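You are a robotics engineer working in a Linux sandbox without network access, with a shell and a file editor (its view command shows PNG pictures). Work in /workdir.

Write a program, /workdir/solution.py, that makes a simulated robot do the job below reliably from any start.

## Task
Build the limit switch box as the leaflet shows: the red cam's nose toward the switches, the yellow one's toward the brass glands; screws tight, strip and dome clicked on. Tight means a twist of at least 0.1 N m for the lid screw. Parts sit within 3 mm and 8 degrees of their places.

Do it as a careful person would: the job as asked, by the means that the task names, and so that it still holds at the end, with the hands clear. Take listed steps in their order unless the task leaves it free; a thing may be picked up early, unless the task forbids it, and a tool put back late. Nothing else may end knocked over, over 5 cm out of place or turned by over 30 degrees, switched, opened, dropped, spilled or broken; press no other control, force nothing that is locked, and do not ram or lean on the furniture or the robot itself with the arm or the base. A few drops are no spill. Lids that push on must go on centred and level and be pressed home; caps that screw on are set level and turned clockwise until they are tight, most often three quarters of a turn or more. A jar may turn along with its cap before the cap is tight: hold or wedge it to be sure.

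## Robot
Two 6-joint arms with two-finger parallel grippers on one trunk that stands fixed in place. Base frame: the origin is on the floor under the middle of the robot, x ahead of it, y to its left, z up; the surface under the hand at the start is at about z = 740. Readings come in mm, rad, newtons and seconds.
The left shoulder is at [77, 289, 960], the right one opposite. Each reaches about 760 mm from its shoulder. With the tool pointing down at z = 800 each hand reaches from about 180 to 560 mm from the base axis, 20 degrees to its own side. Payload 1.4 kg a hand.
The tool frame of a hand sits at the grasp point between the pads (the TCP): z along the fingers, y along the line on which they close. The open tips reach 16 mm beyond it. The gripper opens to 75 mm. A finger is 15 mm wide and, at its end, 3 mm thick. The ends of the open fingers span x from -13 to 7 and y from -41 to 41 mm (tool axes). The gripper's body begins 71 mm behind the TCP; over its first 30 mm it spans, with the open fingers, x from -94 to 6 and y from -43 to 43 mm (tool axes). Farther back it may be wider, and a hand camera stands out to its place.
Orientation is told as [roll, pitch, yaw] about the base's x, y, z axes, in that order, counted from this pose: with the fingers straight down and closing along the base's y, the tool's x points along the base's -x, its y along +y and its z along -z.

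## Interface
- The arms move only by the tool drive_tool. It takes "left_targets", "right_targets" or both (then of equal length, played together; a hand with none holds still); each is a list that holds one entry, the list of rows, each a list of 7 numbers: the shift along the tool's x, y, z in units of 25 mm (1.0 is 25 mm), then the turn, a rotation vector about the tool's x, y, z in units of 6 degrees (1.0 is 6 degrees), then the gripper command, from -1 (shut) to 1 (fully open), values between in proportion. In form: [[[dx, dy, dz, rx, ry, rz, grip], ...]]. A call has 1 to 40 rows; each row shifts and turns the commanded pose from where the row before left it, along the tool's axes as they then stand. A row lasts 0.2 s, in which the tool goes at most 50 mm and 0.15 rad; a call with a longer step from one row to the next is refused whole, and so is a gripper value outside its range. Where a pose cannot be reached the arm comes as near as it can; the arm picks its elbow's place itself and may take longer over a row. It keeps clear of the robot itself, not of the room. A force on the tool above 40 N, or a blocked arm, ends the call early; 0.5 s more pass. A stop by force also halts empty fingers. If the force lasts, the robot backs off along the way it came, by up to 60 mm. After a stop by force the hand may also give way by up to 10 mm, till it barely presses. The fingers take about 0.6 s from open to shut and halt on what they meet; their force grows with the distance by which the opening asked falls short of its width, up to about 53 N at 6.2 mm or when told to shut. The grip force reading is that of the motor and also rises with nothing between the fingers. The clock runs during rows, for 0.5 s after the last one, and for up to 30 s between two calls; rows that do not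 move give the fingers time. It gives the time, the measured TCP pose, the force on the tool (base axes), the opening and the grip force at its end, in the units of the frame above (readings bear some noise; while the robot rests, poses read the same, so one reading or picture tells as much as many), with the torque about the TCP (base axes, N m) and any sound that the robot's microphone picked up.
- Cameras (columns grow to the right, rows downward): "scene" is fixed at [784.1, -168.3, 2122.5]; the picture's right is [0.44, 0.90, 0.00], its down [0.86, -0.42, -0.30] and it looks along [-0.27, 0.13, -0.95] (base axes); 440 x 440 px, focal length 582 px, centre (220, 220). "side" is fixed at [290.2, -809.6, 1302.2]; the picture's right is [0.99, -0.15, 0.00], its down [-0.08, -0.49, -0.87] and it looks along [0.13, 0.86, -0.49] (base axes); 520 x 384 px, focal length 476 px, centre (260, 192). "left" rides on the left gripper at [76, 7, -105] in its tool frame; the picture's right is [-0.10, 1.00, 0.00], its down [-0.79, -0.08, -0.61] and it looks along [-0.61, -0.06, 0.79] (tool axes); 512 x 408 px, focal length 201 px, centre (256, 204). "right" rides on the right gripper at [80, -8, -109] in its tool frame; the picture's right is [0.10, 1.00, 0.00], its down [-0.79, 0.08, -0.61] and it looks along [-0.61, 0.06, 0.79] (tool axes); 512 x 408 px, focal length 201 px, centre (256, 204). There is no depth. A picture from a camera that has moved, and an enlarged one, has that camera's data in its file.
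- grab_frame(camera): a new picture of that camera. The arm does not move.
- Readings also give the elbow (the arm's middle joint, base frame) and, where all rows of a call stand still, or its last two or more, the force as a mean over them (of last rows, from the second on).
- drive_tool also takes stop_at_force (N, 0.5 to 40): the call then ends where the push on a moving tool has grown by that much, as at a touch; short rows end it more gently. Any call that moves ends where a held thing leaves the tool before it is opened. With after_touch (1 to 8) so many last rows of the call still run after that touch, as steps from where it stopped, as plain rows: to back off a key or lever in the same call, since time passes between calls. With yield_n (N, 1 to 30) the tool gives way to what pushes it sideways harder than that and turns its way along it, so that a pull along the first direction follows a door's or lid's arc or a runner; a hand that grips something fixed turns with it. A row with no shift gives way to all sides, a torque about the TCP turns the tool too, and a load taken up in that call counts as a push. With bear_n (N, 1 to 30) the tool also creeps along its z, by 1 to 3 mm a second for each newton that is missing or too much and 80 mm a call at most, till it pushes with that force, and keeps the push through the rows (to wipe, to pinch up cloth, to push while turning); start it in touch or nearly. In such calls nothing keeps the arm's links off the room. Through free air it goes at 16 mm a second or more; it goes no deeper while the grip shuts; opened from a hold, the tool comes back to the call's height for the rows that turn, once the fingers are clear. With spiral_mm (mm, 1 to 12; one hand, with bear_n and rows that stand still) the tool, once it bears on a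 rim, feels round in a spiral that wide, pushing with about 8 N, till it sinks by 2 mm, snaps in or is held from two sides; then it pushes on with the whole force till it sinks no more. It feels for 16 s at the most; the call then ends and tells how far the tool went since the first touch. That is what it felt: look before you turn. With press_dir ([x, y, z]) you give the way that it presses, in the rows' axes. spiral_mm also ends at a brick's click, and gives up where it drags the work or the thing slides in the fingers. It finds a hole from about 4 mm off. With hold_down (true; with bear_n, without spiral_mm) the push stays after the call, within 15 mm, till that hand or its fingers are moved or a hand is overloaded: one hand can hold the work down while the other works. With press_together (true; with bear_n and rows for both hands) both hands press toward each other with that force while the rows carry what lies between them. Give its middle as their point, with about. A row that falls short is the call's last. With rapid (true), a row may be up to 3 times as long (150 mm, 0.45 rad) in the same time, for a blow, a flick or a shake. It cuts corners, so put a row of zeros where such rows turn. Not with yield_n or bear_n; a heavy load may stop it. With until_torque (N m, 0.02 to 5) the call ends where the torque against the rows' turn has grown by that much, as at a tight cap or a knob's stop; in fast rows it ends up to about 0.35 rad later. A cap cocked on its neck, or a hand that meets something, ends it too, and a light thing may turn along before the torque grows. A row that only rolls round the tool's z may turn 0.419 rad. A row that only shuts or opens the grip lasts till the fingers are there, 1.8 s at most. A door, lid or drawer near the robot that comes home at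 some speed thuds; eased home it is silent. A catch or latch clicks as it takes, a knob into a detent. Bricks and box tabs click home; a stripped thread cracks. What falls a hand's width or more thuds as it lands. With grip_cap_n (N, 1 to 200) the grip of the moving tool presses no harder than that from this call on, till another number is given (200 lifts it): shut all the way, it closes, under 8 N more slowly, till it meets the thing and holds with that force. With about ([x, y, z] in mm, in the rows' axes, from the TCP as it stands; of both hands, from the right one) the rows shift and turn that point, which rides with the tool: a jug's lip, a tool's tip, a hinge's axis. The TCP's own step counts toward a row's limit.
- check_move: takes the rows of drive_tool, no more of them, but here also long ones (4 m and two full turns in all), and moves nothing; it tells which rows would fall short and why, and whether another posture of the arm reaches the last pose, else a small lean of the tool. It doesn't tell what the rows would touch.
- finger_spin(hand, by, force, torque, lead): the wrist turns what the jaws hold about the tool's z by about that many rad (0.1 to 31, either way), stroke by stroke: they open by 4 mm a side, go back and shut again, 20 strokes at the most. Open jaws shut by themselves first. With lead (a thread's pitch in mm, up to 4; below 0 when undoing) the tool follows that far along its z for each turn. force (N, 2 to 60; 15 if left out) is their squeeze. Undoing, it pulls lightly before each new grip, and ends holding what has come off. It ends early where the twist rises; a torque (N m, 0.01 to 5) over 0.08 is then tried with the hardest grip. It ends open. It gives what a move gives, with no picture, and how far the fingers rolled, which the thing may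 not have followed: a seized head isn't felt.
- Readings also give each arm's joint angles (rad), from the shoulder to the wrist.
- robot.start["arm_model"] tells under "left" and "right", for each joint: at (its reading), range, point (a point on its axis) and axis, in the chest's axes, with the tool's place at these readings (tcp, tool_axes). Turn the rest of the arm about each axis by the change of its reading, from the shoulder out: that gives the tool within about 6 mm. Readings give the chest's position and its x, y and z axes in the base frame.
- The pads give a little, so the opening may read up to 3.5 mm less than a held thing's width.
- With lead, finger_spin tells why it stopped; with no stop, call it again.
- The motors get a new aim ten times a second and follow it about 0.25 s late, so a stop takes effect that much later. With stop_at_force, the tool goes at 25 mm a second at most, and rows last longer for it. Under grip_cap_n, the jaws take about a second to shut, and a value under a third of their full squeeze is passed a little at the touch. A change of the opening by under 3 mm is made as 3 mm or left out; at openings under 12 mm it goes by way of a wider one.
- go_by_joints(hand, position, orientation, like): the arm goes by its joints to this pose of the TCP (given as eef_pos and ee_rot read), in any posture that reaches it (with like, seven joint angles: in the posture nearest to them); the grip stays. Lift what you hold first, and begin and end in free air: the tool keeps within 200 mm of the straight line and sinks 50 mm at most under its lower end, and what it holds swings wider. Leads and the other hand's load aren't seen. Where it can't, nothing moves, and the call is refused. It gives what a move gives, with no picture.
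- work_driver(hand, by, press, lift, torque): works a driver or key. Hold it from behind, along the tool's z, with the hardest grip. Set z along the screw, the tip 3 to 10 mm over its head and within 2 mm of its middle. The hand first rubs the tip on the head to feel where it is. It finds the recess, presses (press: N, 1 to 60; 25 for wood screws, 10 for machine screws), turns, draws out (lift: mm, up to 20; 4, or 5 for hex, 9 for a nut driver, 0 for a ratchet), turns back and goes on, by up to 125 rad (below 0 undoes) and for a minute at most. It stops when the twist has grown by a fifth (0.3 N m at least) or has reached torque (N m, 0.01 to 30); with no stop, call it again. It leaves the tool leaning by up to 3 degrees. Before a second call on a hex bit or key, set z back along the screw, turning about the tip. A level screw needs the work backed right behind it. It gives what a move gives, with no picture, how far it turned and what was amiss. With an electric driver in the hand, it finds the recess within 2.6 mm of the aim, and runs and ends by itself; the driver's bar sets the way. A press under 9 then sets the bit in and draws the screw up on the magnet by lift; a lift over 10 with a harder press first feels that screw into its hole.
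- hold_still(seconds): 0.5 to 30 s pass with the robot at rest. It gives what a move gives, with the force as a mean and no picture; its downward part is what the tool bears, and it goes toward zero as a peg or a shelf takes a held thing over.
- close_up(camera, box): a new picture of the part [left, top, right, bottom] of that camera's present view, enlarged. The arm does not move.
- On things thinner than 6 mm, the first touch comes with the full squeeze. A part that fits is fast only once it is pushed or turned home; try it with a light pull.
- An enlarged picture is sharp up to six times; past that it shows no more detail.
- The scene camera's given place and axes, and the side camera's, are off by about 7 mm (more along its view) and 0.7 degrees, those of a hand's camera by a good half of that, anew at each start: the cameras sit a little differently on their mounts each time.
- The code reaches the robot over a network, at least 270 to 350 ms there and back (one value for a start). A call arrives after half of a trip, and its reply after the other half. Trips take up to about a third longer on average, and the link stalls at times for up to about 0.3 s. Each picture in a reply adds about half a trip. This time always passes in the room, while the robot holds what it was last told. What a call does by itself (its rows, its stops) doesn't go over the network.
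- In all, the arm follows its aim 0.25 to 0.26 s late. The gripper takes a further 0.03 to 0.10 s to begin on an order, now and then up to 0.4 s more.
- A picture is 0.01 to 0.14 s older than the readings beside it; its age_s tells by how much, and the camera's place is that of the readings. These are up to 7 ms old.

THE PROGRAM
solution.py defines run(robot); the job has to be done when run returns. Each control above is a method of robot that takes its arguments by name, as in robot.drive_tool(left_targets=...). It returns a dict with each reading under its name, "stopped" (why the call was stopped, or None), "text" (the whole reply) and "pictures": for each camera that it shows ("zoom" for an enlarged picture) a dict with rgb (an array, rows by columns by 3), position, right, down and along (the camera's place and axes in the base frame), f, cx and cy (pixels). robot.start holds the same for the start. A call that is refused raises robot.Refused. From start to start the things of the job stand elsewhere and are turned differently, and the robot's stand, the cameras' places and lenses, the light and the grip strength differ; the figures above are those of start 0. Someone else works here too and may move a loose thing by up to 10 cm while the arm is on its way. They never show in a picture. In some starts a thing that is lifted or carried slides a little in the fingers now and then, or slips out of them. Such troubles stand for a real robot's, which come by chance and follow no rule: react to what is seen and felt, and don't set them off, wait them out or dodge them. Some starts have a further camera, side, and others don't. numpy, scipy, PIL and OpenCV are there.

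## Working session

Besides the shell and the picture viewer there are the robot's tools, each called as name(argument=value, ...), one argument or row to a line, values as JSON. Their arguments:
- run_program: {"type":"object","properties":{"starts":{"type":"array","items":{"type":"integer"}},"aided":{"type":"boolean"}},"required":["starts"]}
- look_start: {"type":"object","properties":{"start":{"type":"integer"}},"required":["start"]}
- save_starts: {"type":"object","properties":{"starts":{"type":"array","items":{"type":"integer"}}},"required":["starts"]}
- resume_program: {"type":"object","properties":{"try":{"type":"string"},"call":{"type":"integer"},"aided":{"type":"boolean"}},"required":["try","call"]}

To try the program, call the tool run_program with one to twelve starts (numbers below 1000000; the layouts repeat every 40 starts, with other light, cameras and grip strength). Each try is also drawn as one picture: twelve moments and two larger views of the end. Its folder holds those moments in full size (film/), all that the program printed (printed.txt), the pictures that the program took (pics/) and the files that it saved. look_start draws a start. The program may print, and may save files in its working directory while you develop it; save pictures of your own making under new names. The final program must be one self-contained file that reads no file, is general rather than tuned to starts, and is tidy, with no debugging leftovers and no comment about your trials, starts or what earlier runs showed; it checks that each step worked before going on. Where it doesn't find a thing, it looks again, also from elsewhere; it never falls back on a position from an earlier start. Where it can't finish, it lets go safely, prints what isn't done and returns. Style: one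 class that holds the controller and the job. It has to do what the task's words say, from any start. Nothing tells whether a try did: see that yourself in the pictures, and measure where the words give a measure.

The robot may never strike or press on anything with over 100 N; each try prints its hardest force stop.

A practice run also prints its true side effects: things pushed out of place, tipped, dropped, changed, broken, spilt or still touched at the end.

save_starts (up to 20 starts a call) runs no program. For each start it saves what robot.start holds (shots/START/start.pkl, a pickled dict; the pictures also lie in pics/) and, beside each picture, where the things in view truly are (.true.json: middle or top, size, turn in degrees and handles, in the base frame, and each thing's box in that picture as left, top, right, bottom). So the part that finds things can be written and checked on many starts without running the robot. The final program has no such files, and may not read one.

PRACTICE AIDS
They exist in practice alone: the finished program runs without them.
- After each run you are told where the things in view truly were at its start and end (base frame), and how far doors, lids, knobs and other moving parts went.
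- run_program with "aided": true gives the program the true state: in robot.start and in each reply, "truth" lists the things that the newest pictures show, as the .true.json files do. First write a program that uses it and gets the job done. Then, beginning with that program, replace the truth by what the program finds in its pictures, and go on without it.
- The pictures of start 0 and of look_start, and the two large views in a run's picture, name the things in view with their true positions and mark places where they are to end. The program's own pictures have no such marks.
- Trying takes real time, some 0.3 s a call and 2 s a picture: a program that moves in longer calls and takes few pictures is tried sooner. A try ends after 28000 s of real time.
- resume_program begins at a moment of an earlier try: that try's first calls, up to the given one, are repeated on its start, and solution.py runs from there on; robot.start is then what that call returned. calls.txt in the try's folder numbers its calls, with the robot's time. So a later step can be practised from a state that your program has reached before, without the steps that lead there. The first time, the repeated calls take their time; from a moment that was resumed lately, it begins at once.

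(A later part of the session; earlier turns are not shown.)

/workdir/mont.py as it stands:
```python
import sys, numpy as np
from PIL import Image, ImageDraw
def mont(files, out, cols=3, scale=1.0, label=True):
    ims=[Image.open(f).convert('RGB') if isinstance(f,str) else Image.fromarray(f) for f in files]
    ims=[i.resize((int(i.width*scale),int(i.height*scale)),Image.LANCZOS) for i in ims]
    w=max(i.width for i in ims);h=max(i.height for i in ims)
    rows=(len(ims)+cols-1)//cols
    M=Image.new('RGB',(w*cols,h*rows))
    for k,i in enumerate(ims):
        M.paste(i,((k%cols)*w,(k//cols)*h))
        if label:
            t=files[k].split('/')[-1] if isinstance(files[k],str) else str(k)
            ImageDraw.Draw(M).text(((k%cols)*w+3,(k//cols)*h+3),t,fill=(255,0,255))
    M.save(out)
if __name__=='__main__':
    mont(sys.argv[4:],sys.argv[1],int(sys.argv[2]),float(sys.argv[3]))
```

run_program(
  starts=[1],
  aided=true,
)

```text
start 1: the program ran to its end; ended at 13 s after 16 calls; force stops 0; side effects: none; picture: runs/004_start1/film.png
truly, at the start (base frame, mm): switch box base middle [440.0, 34.0, 796.0], turned 177.0 degrees; micro switch middle [344.0, 359.0, 757.0], turned -106.0 degrees; micro switch middle [378.0, 284.0, 753.0], turned -96.0 degrees; switch spacer middle [339.0, 117.0, 743.0], turned -87.0 degrees; red cam middle [255.0, 314.0, 748.0], turned -84.0 degrees; yellow cam middle [489.0, 257.0, 748.0], turned -59.0 degrees; switch box lid middle [522.0, -235.0, 775.0], turned 4.0 degrees; beacon drum middle [431.0, -139.0, 760.0], turned -72.0 degrees; terminal strip middle [410.0, 374.0, 756.0], turned -46.0 degrees; lid screw middle [303.0, 33.0, 744.0], turned -149.0 degrees; lid screw middle [237.0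, 42.0, 744.0], turned -163.0 degrees; clear dome middle [315.0, -259.0, 755.0], turned 124.0 degrees; electric cross screwdriver middle [525.0, 348.0, 899.0], turned -87.0 degrees; way bar (green end pushed in: it drives in; red: o middle [520.0, 348.0, 848.0], slid to 5.0 (shut -5.0, open 5.0); electric cross screwdriver shaft middle [525.0, 348.0, 795.0], turned to 0.0 degrees (shut 0.0, open 360.0); leaflet middle [726.0, 114.0, 873.0], turned -94.0 degrees
truly, at the end (base frame, mm): switch box base middle [440.0, 34.0, 796.0], turned 177.0 degrees; micro switch middle [344.0, 359.0, 757.0], turned -106.0 degrees; micro switch middle [378.0, 284.0, 753.0], turned -96.0 degrees; switch spacer middle [339.0, 117.0, 743.0], turned -87.0 degrees; red cam middle [255.0, 314.0, 748.0], turned -84.0 degrees; yellow cam middle [489.0, 257.0, 748.0], turned -59.0 degrees; switch box lid middle [522.0, -235.0, 775.0], turned 4.0 degrees; beacon drum middle [431.0, -139.0, 760.0], turned -72.0 degrees; terminal strip middle [410.0, 374.0, 756.0], turned -46.0 degrees; lid screw middle [303.0, 33.0, 744.0], turned -149.0 degrees; lid screw middle [237.0, 42.0, 744.0], turned -163.0 degrees; clear dome middle [315.0, -259.0, 755.0], turned 124.0 degrees; electric cross screwdriver middle [525.0, 348.0, 899.0], turned -87.0 degrees; way bar (green end pushed in: it drives in; red: o middle [520.0, 348.0, 848.0], slid to 5.0 (shut -5.0, open 5.0); electric cross screwdriver shaft middle [525.0, 348.0, 795.0], turned to 0.0 degrees (shut 0.0, open 360.0); leaflet middle [726.0, 114.0, 873.0], turned -94.0 degrees
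truly, parts that move: way bar (green end pushed in: it drives in; red: o slides from -5 (shut) to 5 (open) mm: 5 at the start, 5 to 5 on the way, 5 at the end; electric cross screwdriver shaft turns from 0 (shut) to 360 (open) degrees: 0 at the start, 0 to 0 on the way, 0 at the end
0.0, 853.0]}, {'name': 'micro switch', 'centre': [344.0, 359.0, 757.0], 'size': [28.0, 28.0, 10.0], 'yaw': -106.0, 'tilt': 16, 'foot_top_z': [748.0, 767.0]}, {'name': 'micro switch', 'centre': [378.0, 284.0, 753.0], 'size': [28.0, 28.0, 10.0], 'yaw': -96.0, 'tilt': 0, 'foot_top_z': [748.0, 758.0]}, {'name': 'switch spacer', 'centre': [339.0, 117.0, 743.0], 'size': [12.0, 28.0, 6.0], 'yaw': -87.0, 'tilt': 0, 'foot_top_z': [740.0, 746.0]}, {'name': 'red cam', 'centre': [255.0, 314.0, 748.0], 'size': [29.0, 23.0, 16.0], 'yaw': -84.0, 'tilt': 0, 'foot_top_z': [740.0, 756.0]}, {'name': 'yellow cam', 'centre': [489.0, 257.0, 748.0], 'size': [29.0, 23.0, 16.0], 'yaw': -59.0, 'tilt': 0, 'foot_top_z': [740.0, 756.0]}, {'name': 'switch box lid', 'centre': [522.0, -235.0, 775.0], 'size': [175.0, 88.0, 57.0], 'yaw': 4.0, 'tilt': 6, 'foot_top_z': [738.0, 812.0]}, {'name': 'beacon drum', 'centre': [431.0, -139.0, 760.0], 'size': [38.0, 38.0, 24.0], 'yaw': -72.0, 'tilt': 0, 'foot_top_z': [748.0, 772.0]}, {'name': 'terminal strip', 'centre': [410.0, 374.0, 756.0], 'size': [14.0, 48.0, 16.0], 'yaw': -46.0, 'tilt': 0, 'foot_top_z': [748.0, 764.0]}, {'name': 'lid screw', 'centre': [303.0, 33.0, 744.0], 'size': [11.0, 11.0, 19.0], 'yaw': -149.0, 'tilt': 78, 'foot_top_z': [736.0, 752.0]}, {'name': 'lid screw', 'centre': [237.0, 42.0, 744.0], 'size': [11.0, 11.0, 19.0], 'yaw': -163.0, 'tilt': 78, 'foot_top_z': [736.0, 752.0]}, {'name': 'clear dome', 'centre': [315.0, -259.0, 755.0], 'size': [49.0, 49.0, 30.0], 'yaw':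 124.0, 'tilt': 0, 'foot_top_z': [740.0, 769.0]}, {'name': 'electric cross screwdriver', 'centre': [525.0, 348.0, 899.0], 'size': [42.0, 42.0, 134.0], 'yaw': -87.0, 'tilt': 0, 'foot_top_z': [832.0, 966.0]}, {'name': 'way bar (green end pushed in: it drives in; red: o', 'centre': [520.0, 348.0, 848.0], 'moves': 'slides', 'axis': [-1.0, -0.04, -0.01], 'now': 5.0, 'shut_open': [-5.0, 5.0]}, {'name': 'electric cross screwdriver shaft', 'centre': [525.0, 348.0, 795.0], 'moves': 'turns', 'axis': [-0.01, 0.0, 1.0], 'pivot': [526.0, 348.0, 746.0], 'now': 0.0, 'shut_open': [0.0, 360.0]}, {'name': 'leaflet', 'centre': [726.0, 114.0, 873.0], 'size': [420.0, 193.0, 265.0], 'yaw': -94.0, 'tilt': 0, 'foot_top_z': [740.0, 1005.0]}]} {'position': array([ 230. ,  129.9, 1064. ]), 'right': array([0.1008, 0.9949, 0.0033]), 'down': array([ 0.7943, -0.0825,  0.6019]), 'along': array([ 0.5992, -0.058 , -0.7985]), 'f': 200.9, 'cx': 256.0, 'cy': 204.0, 'age_s': 0.025}
['Refused', 'start']
```

```bash
cd /workdir/runs/004_start1; python3 - <<'EOF'
import re
for l in open('printed.txt'):
    i=l.find("'truth'")
    print(l[:i][:1500]); print()
EOF
python3 ../../mont.py /tmp/a.png 4 1 leaf0*.png leaf1*.png
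```

```text
{'stopped': None, 'text': '5.87 times; it has an f, cx and cy of its own', '5.87 times; it has an f, cx and cy of its own': '', 

0.9477555751800537 [] {'stopped': None, 'text': "time: 10.4\nleft_eef_pos: [307.9, 121.7, 954.5]\nleft_ee_rot: [0.005, 0.012, -0.003]\nleft_ft_force: [-0.3, -0.6, -0.3]\nleft_wrist_torque: [0.0, -0.01, -0.01]\nleft_grip_width: 75.1\nleft_grip_force: 0.0\nleft_joint angles: [0.548, 0.283, 0.0, 1.604, 1.267, 1.569, 0.545]\nleft_elbow: [140.1, 251.0, 1213.1]\nright_eef_pos: [305.1, -132.7, 1004.0]\nright_ee_rot: [0.0, 0.007, 0.002]\nright_ft_force: [-0.6, 0.4, -0.3]\nright_wrist_torque: [0.02, 0.02, 0.03]\nright_grip_width: 75.1\nright_grip_force: 0.0\nright_joint angles: [0.524, 0.248, 0.0, 1.452, 1.447, 1.567, 0.52]\nright_elbow: [133.1, -258.1, 1216.1]\nleft joints allow a turn about the tool's z of: [2.793, -1.571]\nchest position: [-0.1, -0.1, 960.0]\nchest axes: [[1.0, 0.0, 0.0], [0.0, 1.0, 0.0], [0.0, 0.0, 1.0]]", 'time': 10.4, 'left_eef_pos': [307.9, 121.7, 954.5], 'left_ee_rot': [0.005, 0.012, -0.003], 'left_ft_force': [-0.3, -0.6, -0.3], 'left_wrist_torque': [0.0, -0.01, -0.01], 'left_grip_width': 75.1, 'left_grip_force': 0.0, 'left_joint angles': [0.548, 0.283, 0.0, 1.604, 1.267, 1.569, 0.545], 'left_elbow': [140.1, 251.0, 1213.1], 'right_eef_pos': [305.1, -132.7, 1004.0], 'right_ee_rot': [0.0, 0.007, 0.002], 'right_ft_force': [-0.6, 0.4, -0.3], 'right_wrist_torque': [0.02, 0.02, 0.03], 'right_grip_width': 75.1, 'right_grip_force': 0.0, 'right_joint angles': [0.524, 0.248, 0.0, 1.452, 1.447, 1.567, 0.52], 'right_elbow': [133.1, -258.1, 1216.1], "left joints allow a tu

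{'stopped': None, 'text': 'left hand would fall short: row 1 (row 1: joint 4 at its end (1 is at the shoulder); short by 371.0 mm and 0.0 rad; no clear posture reaches the last pose from here)', 'left hand would fall short': 'row 1 (row 1: joint 4 at its end (1 is at the shoulder); short by 371.0 mm and 0.0 rad; no clear posture reaches the last pose from here)', 

0.5447170734405518 {'stopped': None, 'text': 'time: 12.2\nleft_eef_pos: [307.9, 121.7, 954.5]\nleft_ee_rot: [0.005, 0.012, -0.003]\nleft_ft_force: [0.3, 0.4, 0.7]\nleft_mean force: [0.28, -0.57, 0.17]\nleft_wrist_torque: [-0.01, 0.01, 0.03]\nleft_grip_width: 75.1\nleft_grip_force: 0.2\nleft_joint angles: [0.548, 0.284, 0.0, 1.604, 1.267, 1.569, 0.545]\nleft_elbow: [140.1, 251.0, 1213.1]\nright_eef_pos: [305.1, -132.7, 1004.0]\nright_ee_rot: [0.0, 0.007, 0.002]\nright_ft_force: [0.2, 0.1, 0.2]\nright_mean force: [-0.07, -0.42, 0.22]\nright_wrist_torque: [0.03, 0.03, 0.02]\nright_grip_width: 75.1\nright_grip_force: 0.0\nright_joint angles: [0.524, 0.248, 0.0, 1.452, 1.447, 1.567, 0.52]\nright_elbow: [133.1, -258.1, 1216.1]\nchest position: [-0.1, -0.1, 960.0]\nchest axes: [[1.0, 0.0, 0.0], [0.0, 1.0, 0.0], [0.0, 0.0, 1.0]]', 'time': 12.2, 'left_eef_pos': [307.9, 121.7, 954.5], 'left_ee_rot': [0.005, 0.012, -0.003], 'left_ft_force': [0.3, 0.4, 0.7], 'left_mean force': [0.28, -0.57, 0.17], 'left_wrist_torque': [-0.01, 0.01, 0.03], 'left_grip_width': 75.1, 'left_grip_force': 0.2, 'left_joint angles': [0.548, 0.284, 0.0, 1.604, 1.267, 1.569, 0.545], 'left_elbow': [140.1, 251.0, 1213.1], 'right_eef_pos': [305.1, -132.7, 1004.0], 'right_ee_rot': [0.0, 0.007, 0.002], 'right_ft_force': [0.2, 0.1, 0.2], 'right_mean force': [-0.07, -0.42, 0.22], 'right_wrist_torque': [0.03, 0.03, 0.02], 'right_grip_width': 75.1, 'right_grip_force':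 0.0, 'right_joint angles': [0.524, 0.248, 0.0, 1.452, 1.

0.44919610023498535 {'stopped': None, 'text': 'taken', 'taken': '', 

['Refused', 'start']
```

View /tmp/a.png

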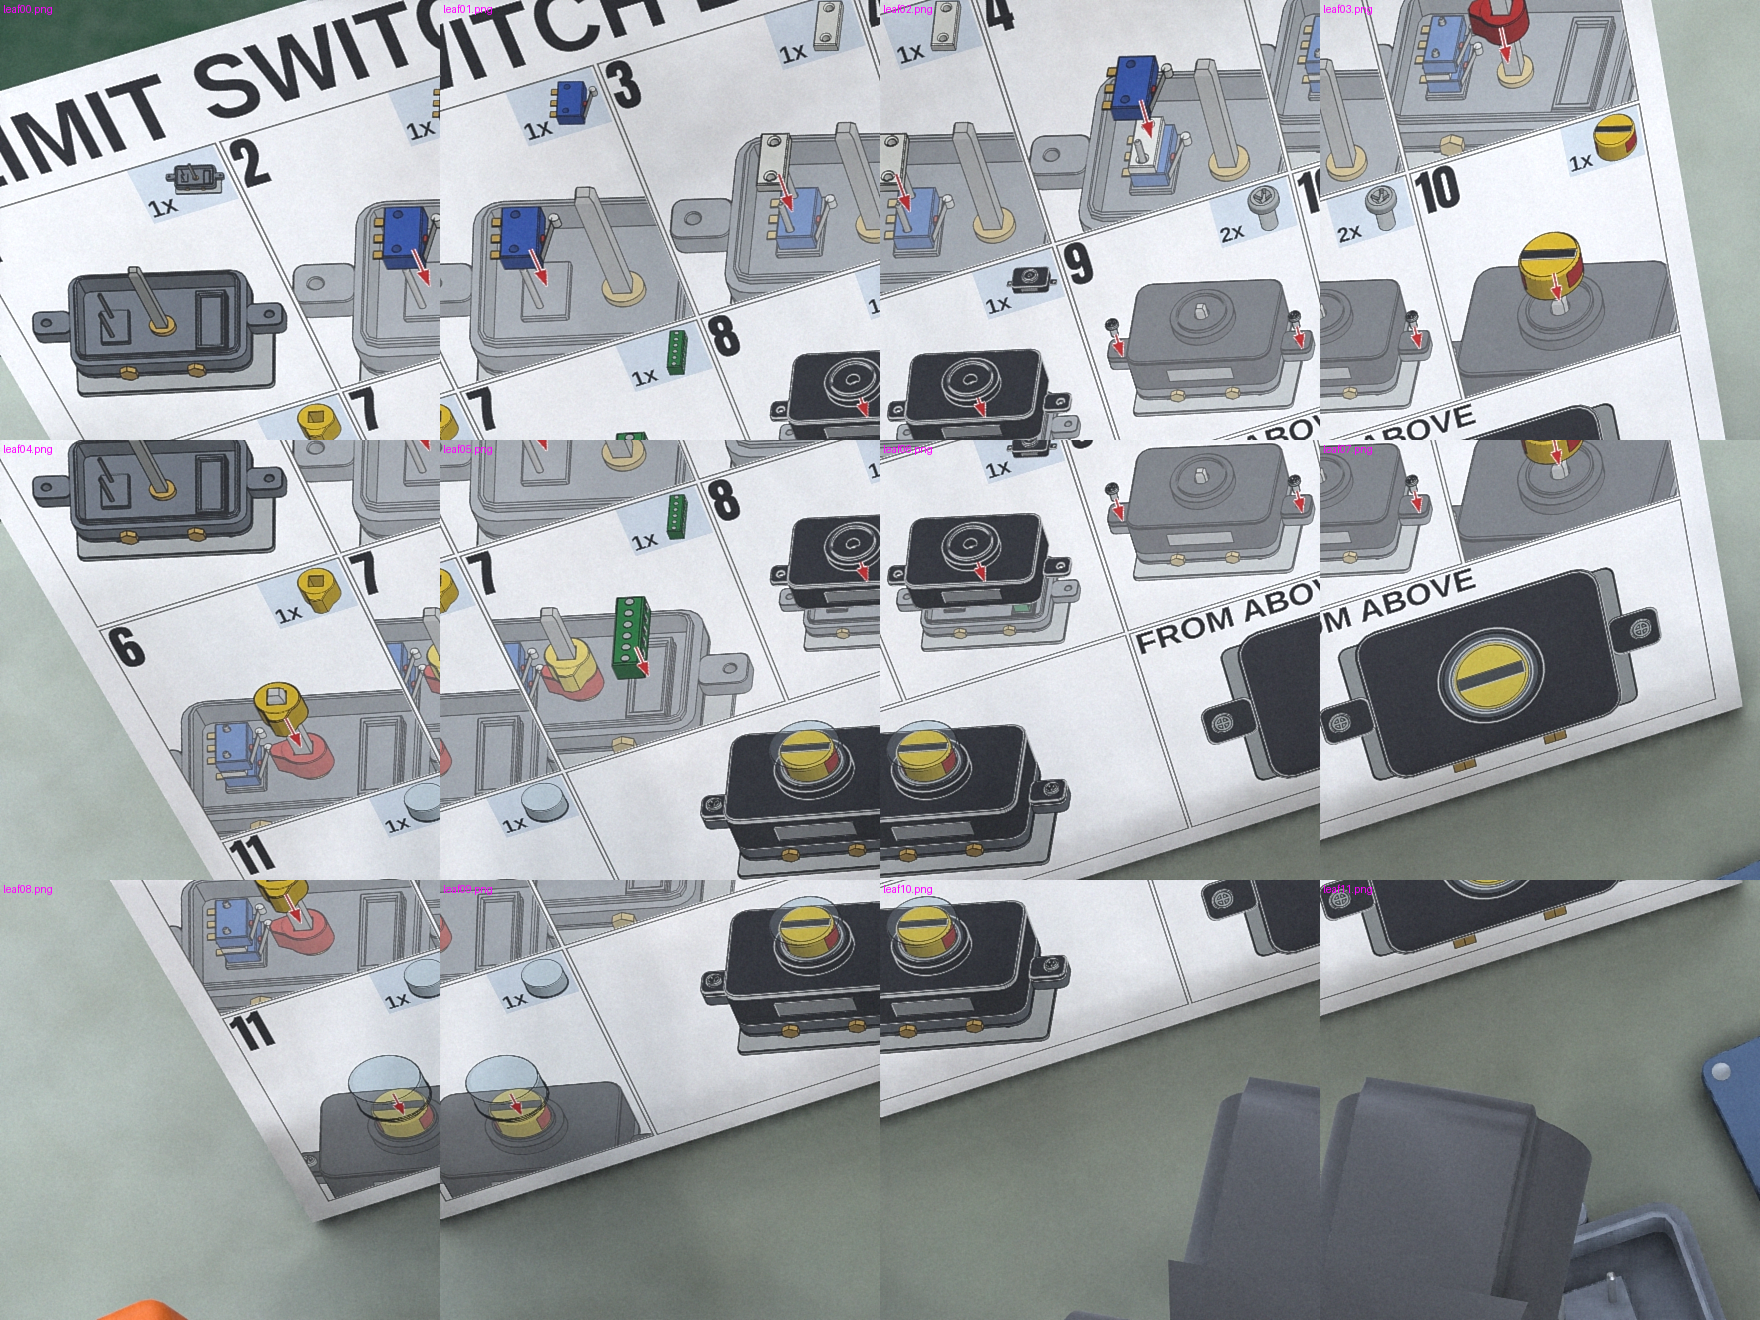

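```bash
cd /workdir
cat > solution.py <<'EOF'
import numpy as np, time, os, pickle, sys
def run(robot):
    print(os.getcwd(), os.path.exists('/workdir/mont.py'), os.cpu_count())
    log=[]
    t0=time.time()
    def mv(rows, tag='', **k):
        r=robot.drive_tool(left_targets=[rows], **k)
        r.pop('truth',None); r.pop('pictures',None)
        log.append((rows,r))
        print(tag, r['time'], r['left_eef_pos'], r['left_ee_rot'], r['left_joint angles'], r['left_ft_force'], r['stopped'])
        return r
    print(robot.start['left_eef_pos'], robot.start['left_ee_rot'])
    Z=[0,0,0,0,0,0,1]
    mv([Z],'zero')
    mv([[0,0,0.8,0,0,0,1]]*4,'down80')
    for i in range(3): mv([Z],'zero')
    for ax in range(3):
        for s in (1,1,1,1,1,1,-1,-1,-1,-1,-1,-1,-1,-1):
            row=list(Z); row[ax]=s*1/25
            mv([row],'ax%d %+d'%(ax,s))
    print('real',time.time()-t0)
    pickle.dump(log,open('log.pkl','wb'))
EOF
```

```text
(no output)
```

run_program(
  starts=[0,1,9,11],
)

```text
start 0: the program ran to its end; ended at 48 s after 47 calls; force stops 0; side effects: none; picture: runs/005_start0/film.png
truly, at the start (base frame, mm): switch box base middle [465.0, 75.0, 796.0], turned -60.0 degrees; micro switch middle [381.0, 270.0, 756.0], turned -91.0 degrees; micro switch middle [452.0, 239.0, 753.0], turned -91.0 degrees; switch spacer middle [305.0, 108.0, 743.0], turned -127.0 degrees; red cam middle [470.0, 456.0, 748.0], turned -20.0 degrees; yellow cam middle [269.0, 285.0, 748.0], turned 118.0 degrees; switch box lid middle [611.0, -318.0, 774.0], turned -12.0 degrees; beacon drum middle [311.0, -150.0, 752.0], turned 87.0 degrees; terminal strip middle [274.0, 26.0, 748.0], turned 62.0 degrees; lid screw middle [660.0, -191.0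, 744.0], turned 12.0 degrees; lid screw middle [426.0, -67.0, 744.0], turned 70.0 degrees; clear dome middle [442.0, -130.0, 760.0], turned 103.0 degrees; electric cross screwdriver middle [556.0, 261.0, 899.0], turned -87.0 degrees; way bar (green end pushed in: it drives in; red: o middle [551.0, 261.0, 848.0], slid to 5.0 (shut -5.0, open 5.0); leaflet middle [746.0, 78.0, 873.0], turned -82.0 degrees
truly, at the end (base frame, mm): switch box base middle [465.0, 75.0, 796.0], turned -60.0 degrees; micro switch middle [381.0, 270.0, 756.0], turned -91.0 degrees; micro switch middle [452.0, 239.0, 753.0], turned -91.0 degrees; switch spacer middle [305.0, 108.0, 743.0], turned -127.0 degrees; red cam middle [470.0, 456.0, 748.0], turned -20.0 degrees; yellow cam middle [269.0, 285.0, 748.0], turned 118.0 degrees; switch box lid middle [611.0, -318.0, 774.0], turned -12.0 degrees; beacon drum middle [311.0, -150.0, 752.0], turned 87.0 degrees; terminal strip middle [274.0, 26.0, 748.0], turned 62.0 degrees; lid screw middle [660.0, -191.0, 744.0], turned 12.0 degrees; lid screw middle [426.0, -67.0, 744.0], turned 70.0 degrees; clear dome middle [442.0, -130.0, 760.0], turned 103.0 degrees; electric cross screwdriver middle [556.0, 261.0, 899.0], turned -87.0 degrees; way bar (green end pushed in: it drives in; red: o middle [551.0, 261.0, 848.0], slid to 5.0 (shut -5.0, open 5.0); leaflet middle [746.0, 78.0, 873.0], turned -82.0 degrees
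truly, parts that move: way bar (green end pushed in: it drives in; red: o slides from -5 (shut) to 5 (open) mm: 5 at the start, 5 to 5 on the way, 5 at the end
[0.571, 0.377, 0.0, 1.705, 1.065, 1.567, 0.567] [0.3, 0.6, -0.5] None
ax1 -1 29.5 [318.7, 105.1, 898.5] [-0.002, 0.003, -0.002] [0.571, 0.377, 0.0, 1.702, 1.065, 1.567, 0.569] [-1.0, 0.8, -0.8] None
ax1 -1 30.5 [318.3, 104.5, 898.4] [-0.003, 0.003, -0.002] [0.572, 0.377, 0.0, 1.702, 1.065, 1.567, 0.571] [-1.2, 1.5, -0.3] None
ax1 -1 31.5 [317.8, 103.7, 898.3] [-0.003, 0.003, -0.002] [0.574, 0.377, 0.0, 1.702, 1.065, 1.567, 0.572] [-0.4, 0.4, 0.0] None
ax1 -1 32.5 [318.7, 102.1, 899.3] [-0.003, 0.002, -0.002] [0.578, 0.38, 0.0, 1.695, 1.065, 1.567, 0.576] [-0.7, 1.0, -0.5] None
ax1 -1 33.5 [317.9, 100.8, 898.9] [-0.005, 0.0, -0.002] [0.581, 0.379, 0.0, 1.696, 1.065, 1.566, 0.579] [0.7, 0.3, 0.9] None
ax2 +1 34.5 [318.2, 100.9, 898.4] [-0.003, 0.002, -0.002] [0.581, 0.382, 0.0, 1.695, 1.065, 1.566, 0.578] [-0.9, 0.2, -0.5] None
ax2 +1 35.5 [318.7, 100.6, 898.3] [-0.005, 0.0, -0.002] [0.581, 0.382, 0.0, 1.695, 1.061, 1.566, 0.579] [0.7, 0.8, -0.1] None
ax2 +1 36.5 [318.5, 100.6, 896.9] [-0.005, 0.0, -0.002] [0.581, 0.382, 0.0, 1.7, 1.056, 1.566, 0.579] [-0.4, 0.4, 0.0] None
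ax2 +1 37.5 [318.7, 100.7, 896.4] [-0.005, 0.0, -0.002] [0.579, 0.384, 0.0, 1.7, 1.054, 1.566, 0.578] [0.0, -0.9, 1.0] None
ax2 +1 38.5 [319.3, 100.9, 894.7] [-0.003, 0.002, -0.002] [0.579, 0.389, 0.0, 1.7, 1.052, 1.566, 0.578] [0.0, 1.0, 0.4] None
ax2 +1 39.5 [319.1, 100.5, 893.2] [-0.005, 0.0, -0.002] [0.579, 0.389, 0.0, 1.707, 1.042, 1.567, 0.579] [1.5, -0.9, 0.6] None
ax2 -1 40.5 [319.5, 101.9, 893.1] [-0.003, 0.002, 0.002] [0.578, 0.389, 0.0, 1.707, 1.045, 1.567, 0.578] [-2.1, 1.5, -0.1] None
ax2 -1 41.5 [318.9, 101.4, 893.4] [-0.003, 0.002, 0.0] [0.579, 0.389, 0.0, 1.705, 1.047, 1.567, 0.578] [-1.0, 0.7, 0.6] None
ax2 -1 42.5 [318.6, 101.6, 893.9] [-0.002, 0.004, 0.0] [0.579, 0.389, 0.0, 1.703, 1.051, 1.567, 0.578] [-0.3, 0.7, -0.9] None
ax2 -1 43.5 [318.7, 101.6, 895.6] [-0.002, 0.005, 0.0] [0.578, 0.389, 0.0, 1.698, 1.058, 1.567, 0.578] [-0.8, 0.8, -0.5] None
ax2 -1 44.5 [317.9, 101.0, 895.9] [0.0, 0.007, -0.001] [0.581, 0.389, 0.0, 1.696, 1.063, 1.567, 0.579] [-2.1, 1.8, -0.6] None
ax2 -1 45.5 [317.6, 101.3, 896.8] [0.0, 0.009, -0.001] [0.579, 0.387, 0.0, 1.695, 1.066, 1.566, 0.579] [-0.4, -0.1, 0.5] None
ax2 -1 46.5 [317.8, 101.3, 897.4] [0.0, 0.009, -0.001] [0.581, 0.387, 0.0, 1.691, 1.068, 1.566, 0.579] [-0.2, -0.1, -1.0] None
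ax2 -1 47.5 [319.1, 100.4, 898.9] [-0.002, 0.005, -0.002] [0.581, 0.389, 0.0, 1.684, 1.072, 1.566, 0.579] [-0.8, 0.2, -0.3] None
real 20.160158157348633

start 1: the program ran to its end; ended at 52 s after 47 calls; force stops 0; side effects: none; picture: runs/005_start1/film.png
truly, at the start (base frame, mm): switch box base middle [440.0, 34.0, 796.0], turned 177.0 degrees; micro switch middle [344.0, 359.0, 757.0], turned -106.0 degrees; micro switch middle [378.0, 284.0, 753.0], turned -96.0 degrees; switch spacer middle [339.0, 117.0, 743.0], turned -87.0 degrees; red cam middle [255.0, 314.0, 748.0], turned -84.0 degrees; yellow cam middle [489.0, 257.0, 748.0], turned -59.0 degrees; switch box lid middle [522.0, -235.0, 775.0], turned 4.0 degrees; beacon drum middle [431.0, -139.0, 760.0], turned -72.0 degrees; terminal strip middle [410.0, 374.0, 756.0], turned -46.0 degrees; lid screw middle [303.0, 33.0, 744.0], turned -149.0 degrees; lid screw middle [237.0, 42.0, 744.0], turned -163.0 degrees; clear dome middle [315.0, -259.0, 755.0], turned 124.0 degrees; electric cross screwdriver middle [525.0, 348.0, 899.0], turned -87.0 degrees; way bar (green end pushed in: it drives in; red: o middle [520.0, 348.0, 848.0], slid to 5.0 (shut -5.0, open 5.0); electric cross screwdriver shaft middle [525.0, 348.0, 795.0], turned to 0.0 degrees (shut 0.0, open 360.0); leaflet middle [726.0, 114.0, 873.0], turned -94.0 degrees
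truly, at the end (base frame, mm): switch box base middle [440.0, 34.0, 796.0], turned 177.0 degrees; micro switch middle [344.0, 359.0, 757.0], turned -106.0 degrees; micro switch middle [378.0, 284.0, 753.0], turned -96.0 degrees; switch spacer middle [339.0, 117.0, 743.0], turned -87.0 degrees; red cam middle [255.0, 314.0, 748.0], turned -84.0 degrees; yellow cam middle [489.0, 257.0, 748.0], turned -59.0 degrees; switch box lid middle [522.0, -235.0, 775.0], turned 4.0 degrees; beacon drum middle [431.0, -139.0, 760.0], turned -72.0 degrees; terminal strip middle [410.0, 374.0, 756.0], turned -46.0 degrees; lid screw middle [303.0, 33.0, 744.0], turned -149.0 degrees; lid screw middle [237.0, 42.0, 744.0], turned -163.0 degrees; clear dome middle [315.0, -259.0, 755.0], turned 124.0 degrees; electric cross screwdriver middle [525.0, 348.0, 899.0], turned -87.0 degrees; way bar (green end pushed in: it drives in; red: o middle [520.0, 348.0, 848.0], slid to 5.0 (shut -5.0, open 5.0); electric cross screwdriver shaft middle [525.0, 348.0, 795.0], turned to 0.0 degrees (shut 0.0, open 360.0); leaflet middle [726.0, 114.0, 873.0], turned -94.0 degrees
truly, parts that move: way bar (green end pushed in: it drives in; red: o slides from -5 (shut) to 5 (open) mm: 5 at the start, 5 to 5 on the way, 5 at the end; electric cross screwdriver shaft turns from 0 (shut) to 360 (open) degrees: 0 at the start, 0 to 0 on the way, 0 at the end
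36, 0.321, 0.0, 1.785, 1.052, 1.569, 0.532] [-1.0, 1.1, -0.2] None
ax1 -1 32.2 [309.9, 124.5, 898.9] [0.005, 0.012, -0.002] [0.538, 0.321, 0.0, 1.778, 1.054, 1.569, 0.536] [1.3, -0.4, 0.8] None
ax1 -1 33.3 [309.2, 123.6, 898.5] [0.005, 0.012, -0.002] [0.541, 0.323, 0.0, 1.778, 1.054, 1.569, 0.539] [-0.1, 0.1, -0.3] None
ax1 -1 34.4 [309.1, 122.4, 898.1] [0.005, 0.014, -0.002] [0.545, 0.326, 0.0, 1.775, 1.054, 1.569, 0.541] [-1.9, 0.8, 0.1] None
ax1 -1 35.5 [309.1, 122.4, 898.1] [0.005, 0.014, -0.002] [0.545, 0.326, 0.0, 1.775, 1.054, 1.569, 0.541] [-0.4, 1.0, 0.0] None
ax1 -1 36.5 [309.2, 121.6, 898.6] [0.005, 0.012, -0.004] [0.546, 0.326, 0.0, 1.773, 1.056, 1.569, 0.545] [-0.8, 0.3, -0.7] None
ax2 +1 37.6 [309.3, 120.8, 897.9] [0.005, 0.012, -0.004] [0.546, 0.328, 0.0, 1.773, 1.052, 1.569, 0.545] [-2.6, 1.7, -0.7] None
ax2 +1 38.7 [309.8, 120.8, 897.5] [0.003, 0.01, -0.004] [0.546, 0.33, 0.0, 1.773, 1.051, 1.569, 0.545] [-0.7, 0.9, -0.1] None
ax2 +1 39.8 [309.4, 121.1, 896.3] [0.003, 0.01, -0.004] [0.546, 0.33, 0.0, 1.778, 1.045, 1.569, 0.545] [0.4, 0.2, 0.4] None
ax2 +1 40.9 [309.4, 121.1, 896.3] [0.003, 0.01, -0.004] [0.546, 0.33, 0.0, 1.778, 1.045, 1.569, 0.545] [0.5, -0.4, 0.6] None
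ax2 +1 42.0 [309.8, 121.0, 894.7] [0.003, 0.012, -0.004] [0.546, 0.332, 0.0, 1.78, 1.042, 1.569, 0.545] [1.1, 0.3, 0.5] None
ax2 +1 43.0 [309.2, 120.9, 893.5] [0.005, 0.012, -0.004] [0.546, 0.333, 0.0, 1.785, 1.037, 1.569, 0.545] [0.3, 0.1, 0.8] None
ax2 -1 44.1 [309.2, 120.9, 893.6] [0.005, 0.012, -0.004] [0.546, 0.333, 0.0, 1.785, 1.037, 1.569, 0.545] [-0.2, 1.1, -0.7] None
ax2 -1 45.2 [308.9, 121.1, 893.7] [0.005, 0.014, -0.004] [0.546, 0.333, 0.0, 1.785, 1.038, 1.569, 0.545] [0.6, -0.3, -0.2] None
ax2 -1 46.3 [308.6, 121.9, 894.0] [0.007, 0.016, -0.004] [0.546, 0.333, 0.0, 1.784, 1.042, 1.569, 0.545] [0.1, 0.3, 0.3] None
ax2 -1 47.4 [309.0, 121.6, 895.2] [0.007, 0.016, -0.004] [0.546, 0.333, 0.0, 1.778, 1.047, 1.569, 0.545] [-1.0, 0.1, -0.7] None
ax2 -1 48.4 [308.3, 121.8, 895.4] [0.009, 0.019, -0.002] [0.546, 0.333, 0.0, 1.778, 1.051, 1.569, 0.545] [-2.6, 2.1, -1.4] None
ax2 -1 49.5 [307.9, 122.0, 895.6] [0.009, 0.019, -0.002] [0.546, 0.333, 0.0, 1.778, 1.052, 1.569, 0.545] [-0.2, 0.3, 0.1] None
ax2 -1 50.6 [309.0, 120.5, 897.4] [0.007, 0.015, -0.003] [0.548, 0.333, 0.0, 1.77, 1.056, 1.569, 0.546] [-0.7, -0.6, 1.0] None
ax2 -1 51.7 [309.3, 121.0, 898.3] [0.007, 0.017, -0.002] [0.548, 0.333, 0.0, 1.766, 1.061, 1.569, 0.546] [-0.5, 0.6, -0.9] None
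real 22.4542453289032

start 9: the program ran to its end; ended at 48 s after 47 calls; force stops 0; side effects: none; picture: runs/005_start9/film.png
truly, at the start (base frame, mm): switch box base middle [575.0, 198.0, 796.0], turned -177.0 degrees; micro switch middle [516.0, 319.0, 753.0], turned -103.0 degrees; micro switch middle [453.0, 354.0, 759.0], turned -104.0 degrees; switch spacer middle [409.0, 55.0, 743.0], turned 107.0 degrees; red cam middle [537.0, 394.0, 756.0], turned 92.0 degrees; yellow cam middle [341.0, 499.0, 748.0], turned -161.0 degrees; switch box lid middle [471.0, -265.0, 774.0], turned -178.0 degrees; beacon drum middle [351.0, 89.0, 752.0], turned 6.0 degrees; terminal strip middle [439.0, 515.0, 748.0], turned -153.0 degrees; clear dome middle [544.0, 17.0, 755.0], turned 124.0 degrees; electric cross screwdriver middle [640.0, 351.0, 899.0], turned -85.0 degrees; way bar (green end pushed in: it drives in; red: o middle [635.0, 350.0, 848.0], slid to 5.0 (shut -5.0, open 5.0); electric cross screwdriver shaft middle [641.0, 351.0, 795.0], turned to 0.0 degrees (shut 0.0, open 360.0)
truly, at the end (base frame, mm): switch box base middle [575.0, 198.0, 796.0], turned -177.0 degrees; micro switch middle [516.0, 319.0, 753.0], turned -103.0 degrees; micro switch middle [453.0, 354.0, 759.0], turned -104.0 degrees; switch spacer middle [409.0, 55.0, 743.0], turned 107.0 degrees; red cam middle [537.0, 394.0, 756.0], turned 92.0 degrees; yellow cam middle [341.0, 499.0, 748.0], turned -161.0 degrees; switch box lid middle [471.0, -265.0, 774.0], turned -178.0 degrees; beacon drum middle [351.0, 89.0, 752.0], turned 6.0 degrees; terminal strip middle [439.0, 515.0, 748.0], turned -153.0 degrees; clear dome middle [544.0, 17.0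, 755.0], turned 124.0 degrees; way bar (green end pushed in: it drives in; red: o middle [635.0, 350.0, 848.0], slid to 5.0 (shut -5.0, open 5.0); electric cross screwdriver middle [640.0, 351.0, 899.0], turned -85.0 degrees; electric cross screwdriver shaft middle [641.0, 351.0, 795.0], turned to 0.0 degrees (shut 0.0, open 360.0)
truly, parts that move: way bar (green end pushed in: it drives in; red: o slides from -5 (shut) to 5 (open) mm: 5 at the start, 5 to 5 on the way, 5 at the end; electric cross screwdriver shaft turns from 0 (shut) to 360 (open) degrees: 0 at the start, 0 to 0 on the way, 0 at the end
] [0.004, -0.003, 0.0] [0.475, 0.229, 0.0, 1.899, 1.012, 1.574, 0.475] [2.3, -0.8, -0.2] None
ax1 -1 29.9 [300.9, 153.8, 898.1] [0.004, -0.003, 0.0] [0.476, 0.23, 0.0, 1.899, 1.012, 1.574, 0.476] [0.1, 0.3, 0.4] None
ax1 -1 30.9 [300.7, 153.4, 897.9] [0.004, -0.003, 0.0] [0.478, 0.23, 0.0, 1.897, 1.012, 1.574, 0.478] [-3.2, 1.7, -0.8] None
ax1 -1 31.9 [300.7, 152.0, 898.2] [0.002, -0.005, 0.0] [0.482, 0.23, 0.0, 1.895, 1.012, 1.574, 0.482] [-0.6, 0.2, -0.2] None
ax1 -1 32.9 [300.9, 150.6, 898.7] [0.002, -0.005, 0.0] [0.485, 0.232, 0.0, 1.892, 1.012, 1.574, 0.485] [-1.1, 0.2, 0.3] None
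ax1 -1 33.9 [300.9, 150.7, 898.7] [0.002, -0.005, 0.0] [0.485, 0.232, 0.0, 1.892, 1.012, 1.574, 0.485] [-0.7, 0.3, -0.1] None
ax2 +1 34.9 [300.7, 150.1, 898.7] [0.002, -0.005, 0.0] [0.487, 0.232, 0.0, 1.892, 1.012, 1.574, 0.487] [-0.8, 1.4, -0.4] None
ax2 +1 35.9 [301.2, 149.6, 897.2] [0.002, -0.005, 0.0] [0.487, 0.236, 0.0, 1.894, 1.009, 1.574, 0.489] [-0.7, 0.6, -0.6] None
ax2 +1 36.9 [301.3, 148.7, 896.5] [0.002, -0.005, 0.0] [0.49, 0.239, 0.0, 1.894, 1.005, 1.574, 0.49] [0.1, 0.9, -0.8] None
ax2 +1 37.9 [302.2, 148.8, 895.6] [0.0, -0.009, 0.002] [0.487, 0.239, 0.0, 1.895, 1.0, 1.574, 0.489] [0.4, 0.0, 0.3] None
ax2 +1 38.9 [301.4, 149.1, 894.4] [0.0, -0.007, 0.002] [0.489, 0.239, 0.0, 1.901, 0.995, 1.574, 0.489] [0.7, -0.1, -0.7] None
ax2 +1 40.0 [301.4, 149.5, 893.9] [0.002, -0.005, 0.001] [0.487, 0.241, 0.0, 1.901, 0.997, 1.574, 0.489] [-0.2, 0.1, 0.7] None
ax2 -1 41.0 [301.4, 149.6, 893.8] [0.002, -0.005, 0.001] [0.487, 0.241, 0.0, 1.901, 0.995, 1.574, 0.489] [-0.1, -0.4, -0.2] None
ax2 -1 42.0 [301.0, 149.6, 894.0] [0.002, -0.004, 0.001] [0.489, 0.241, 0.0, 1.901, 0.997, 1.574, 0.489] [-1.1, -0.1, -0.3] None
ax2 -1 43.0 [300.9, 149.9, 894.6] [0.004, -0.002, 0.002] [0.487, 0.241, 0.0, 1.897, 1.002, 1.574, 0.489] [-2.6, 1.0, -0.5] None
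ax2 -1 44.0 [300.5, 150.1, 895.0] [0.004, -0.002, 0.002] [0.487, 0.241, 0.0, 1.897, 1.005, 1.574, 0.489] [0.1, 0.4, -0.3] None
ax2 -1 44.9 [300.9, 149.4, 895.6] [0.004, -0.002, 0.002] [0.489, 0.241, 0.0, 1.894, 1.007, 1.574, 0.489] [-0.4, 0.7, 0.3] None
ax2 -1 45.9 [300.6, 149.2, 896.8] [0.004, 0.0, 0.002] [0.489, 0.241, 0.0, 1.89, 1.012, 1.574, 0.49] [0.0, 0.8, 0.3] None
ax2 -1 47.0 [300.7, 149.3, 897.6] [0.006, 0.0, 0.002] [0.489, 0.241, 0.0, 1.885, 1.019, 1.574, 0.489] [-0.4, 0.3, -0.4] None
ax2 -1 48.0 [300.7, 149.3, 898.7] [0.005, 0.002, 0.0] [0.489, 0.241, 0.0, 1.883, 1.023, 1.574, 0.49] [1.3, 0.8, 0.6] None
real 20.582386255264282

start 11: the program ran to its end; ended at 49 s after 47 calls; force stops 0; side effects: none; picture: runs/005_start11/film.png
truly, at the start (base frame, mm): switch box base middle [357.0, 132.0, 796.0], turned 4.0 degrees; micro switch middle [444.0, 360.0, 753.0], turned -115.0 degrees; micro switch middle [444.0, 285.0, 753.0], turned -111.0 degrees; switch spacer middle [481.0, 82.0, 743.0], turned -112.0 degrees; red cam middle [654.0, 378.0, 748.0], turned 46.0 degrees; yellow cam middle [461.0, 234.0, 756.0], turned 150.0 degrees; switch box lid middle [506.0, -290.0, 777.0], turned -100.0 degrees; beacon drum middle [256.0, -138.0, 752.0], turned -49.0 degrees; terminal strip middle [602.0, 73.0, 748.0], turned -49.0 degrees; lid screw middle [511.0, 39.0, 744.0], turned 61.0 degrees; clear dome middle [287.0, 23.0, 755.0], turned 80.0 degrees; electric cross screwdriver middle [595.0, 279.0, 899.0], turned -96.0 degrees; way bar (green end pushed in: it drives in; red: o middle [590.0, 280.0, 848.0], slid to 5.0 (shut -5.0, open 5.0); electric cross screwdriver shaft middle [595.0, 279.0, 795.0], turned to 0.0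 degrees (shut 0.0, open 360.0)
truly, at the end (base frame, mm): switch box base middle [357.0, 132.0, 796.0], turned 4.0 degrees; micro switch middle [444.0, 360.0, 753.0], turned -115.0 degrees; micro switch middle [444.0, 285.0, 753.0], turned -111.0 degrees; switch spacer middle [481.0, 82.0, 743.0], turned -112.0 degrees; red cam middle [654.0, 378.0, 748.0], turned 46.0 degrees; yellow cam middle [461.0, 234.0, 756.0], turned 150.0 degrees; switch box lid middle [506.0, -290.0, 777.0], turned -100.0 degrees; beacon drum middle [256.0, -138.0, 752.0], turned -49.0 degrees; terminal strip middle [602.0, 73.0, 748.0], turned -49.0 degrees; lid screw middle [511.0, 39.0, 744.0], turned 61.0 degrees; clear dome middle [287.0, 23.0, 755.0], turned 80.0 degrees; electric cross screwdriver middle [595.0, 279.0, 899.0], turned -96.0 degrees; way bar (green end pushed in: it drives in; red: o middle [590.0, 280.0, 848.0], slid to 5.0 (shut -5.0, open 5.0); electric cross screwdriver shaft middle [595.0, 279.0, 795.0], turned to 0.0 degrees (shut 0.0, open 360.0); leaflet middle [749.0, 37.0, 873.0], turned -100.0 degrees
truly, parts that move: way bar (green end pushed in: it drives in; red: o slides from -5 (shut) to 5 (open) mm: 5 at the start, 5 to 5 on the way, 5 at the end; electric cross screwdriver shaft turns from 0 (shut) to 360 (open) degrees: 0 at the start, 0 to 0 on the way, 0 at the end
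 [0.522, 0.305, 0.0, 1.803, 1.038, 1.566, 0.518] [-0.4, -0.2, -0.4] None
ax1 -1 30.4 [309.8, 130.1, 897.9] [-0.002, 0.005, -0.004] [0.524, 0.305, 0.0, 1.803, 1.037, 1.566, 0.52] [0.0, 0.2, 0.3] None
ax1 -1 31.4 [309.3, 129.2, 898.1] [-0.002, 0.007, -0.003] [0.525, 0.305, 0.0, 1.803, 1.038, 1.566, 0.522] [-0.3, 0.6, 0.5] None
ax1 -1 32.4 [309.6, 127.3, 898.4] [-0.003, 0.005, -0.003] [0.529, 0.307, 0.0, 1.798, 1.038, 1.566, 0.527] [0.3, 0.7, 0.2] None
ax1 -1 33.5 [309.0, 126.6, 898.4] [-0.003, 0.005, -0.002] [0.532, 0.307, 0.0, 1.798, 1.038, 1.566, 0.529] [-0.6, 0.8, -0.2] None
ax1 -1 34.5 [309.1, 125.0, 898.6] [-0.003, 0.003, -0.002] [0.536, 0.309, 0.0, 1.794, 1.038, 1.566, 0.534] [-1.4, 0.8, -0.4] None
ax2 +1 35.5 [309.2, 125.3, 898.1] [-0.003, 0.005, -0.002] [0.534, 0.311, 0.0, 1.794, 1.038, 1.566, 0.532] [-1.0, 0.5, -0.2] None
ax2 +1 36.6 [309.1, 124.8, 898.1] [-0.003, 0.003, -0.002] [0.536, 0.311, 0.0, 1.794, 1.038, 1.566, 0.534] [-0.5, -0.1, -0.2] None
ax2 +1 37.6 [309.9, 123.7, 897.3] [-0.005, 0.002, -0.002] [0.538, 0.312, 0.0, 1.794, 1.033, 1.566, 0.536] [0.4, 0.6, 0.8] None
ax2 +1 38.6 [310.3, 123.9, 897.3] [-0.005, 0.002, 0.0] [0.536, 0.312, 0.0, 1.794, 1.031, 1.566, 0.536] [-0.1, 0.2, 0.6] None
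ax2 +1 39.7 [310.1, 124.1, 895.8] [-0.007, 0.0, 0.0] [0.536, 0.312, 0.0, 1.801, 1.025, 1.566, 0.536] [1.2, -0.2, -0.4] None
ax2 +1 40.7 [309.9, 124.1, 894.7] [-0.007, 0.0, 0.0] [0.538, 0.312, 0.0, 1.805, 1.021, 1.566, 0.536] [-0.2, -0.2, 0.2] None
ax2 -1 41.7 [309.7, 124.1, 894.8] [-0.005, 0.0, -0.002] [0.538, 0.312, 0.0, 1.805, 1.021, 1.566, 0.536] [0.3, -0.1, -0.2] None
ax2 -1 42.8 [309.2, 124.8, 894.7] [-0.004, 0.004, 0.0] [0.536, 0.312, 0.0, 1.805, 1.025, 1.566, 0.536] [-0.6, -0.5, -1.1] None
ax2 -1 43.8 [309.2, 124.6, 894.4] [-0.005, 0.004, 0.0] [0.536, 0.314, 0.0, 1.805, 1.023, 1.566, 0.536] [-0.5, 0.0, -0.6] None
ax2 -1 44.8 [310.0, 124.4, 896.5] [-0.005, 0.004, 0.0] [0.536, 0.314, 0.0, 1.796, 1.031, 1.566, 0.536] [-1.2, 0.0, 0.1] None
ax2 -1 45.8 [309.7, 124.8, 896.9] [-0.004, 0.005, 0.0] [0.536, 0.314, 0.0, 1.796, 1.035, 1.566, 0.536] [-0.5, 0.8, 0.0] None
ax2 -1 46.9 [309.1, 125.2, 897.5] [-0.002, 0.007, 0.0] [0.536, 0.314, 0.0, 1.794, 1.04, 1.566, 0.536] [-0.1, 0.6, 0.0] None
ax2 -1 47.9 [309.1, 125.1, 898.0] [-0.002, 0.009, 0.0] [0.536, 0.314, 0.0, 1.792, 1.042, 1.566, 0.536] [-0.1, 0.4, -1.0] None
ax2 -1 48.9 [309.3, 125.0, 899.2] [-0.002, 0.009, 0.0] [0.536, 0.312, 0.0, 1.787, 1.049, 1.566, 0.536] [-0.8, -0.6, 0.7] None
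real 21.16895866394043
```

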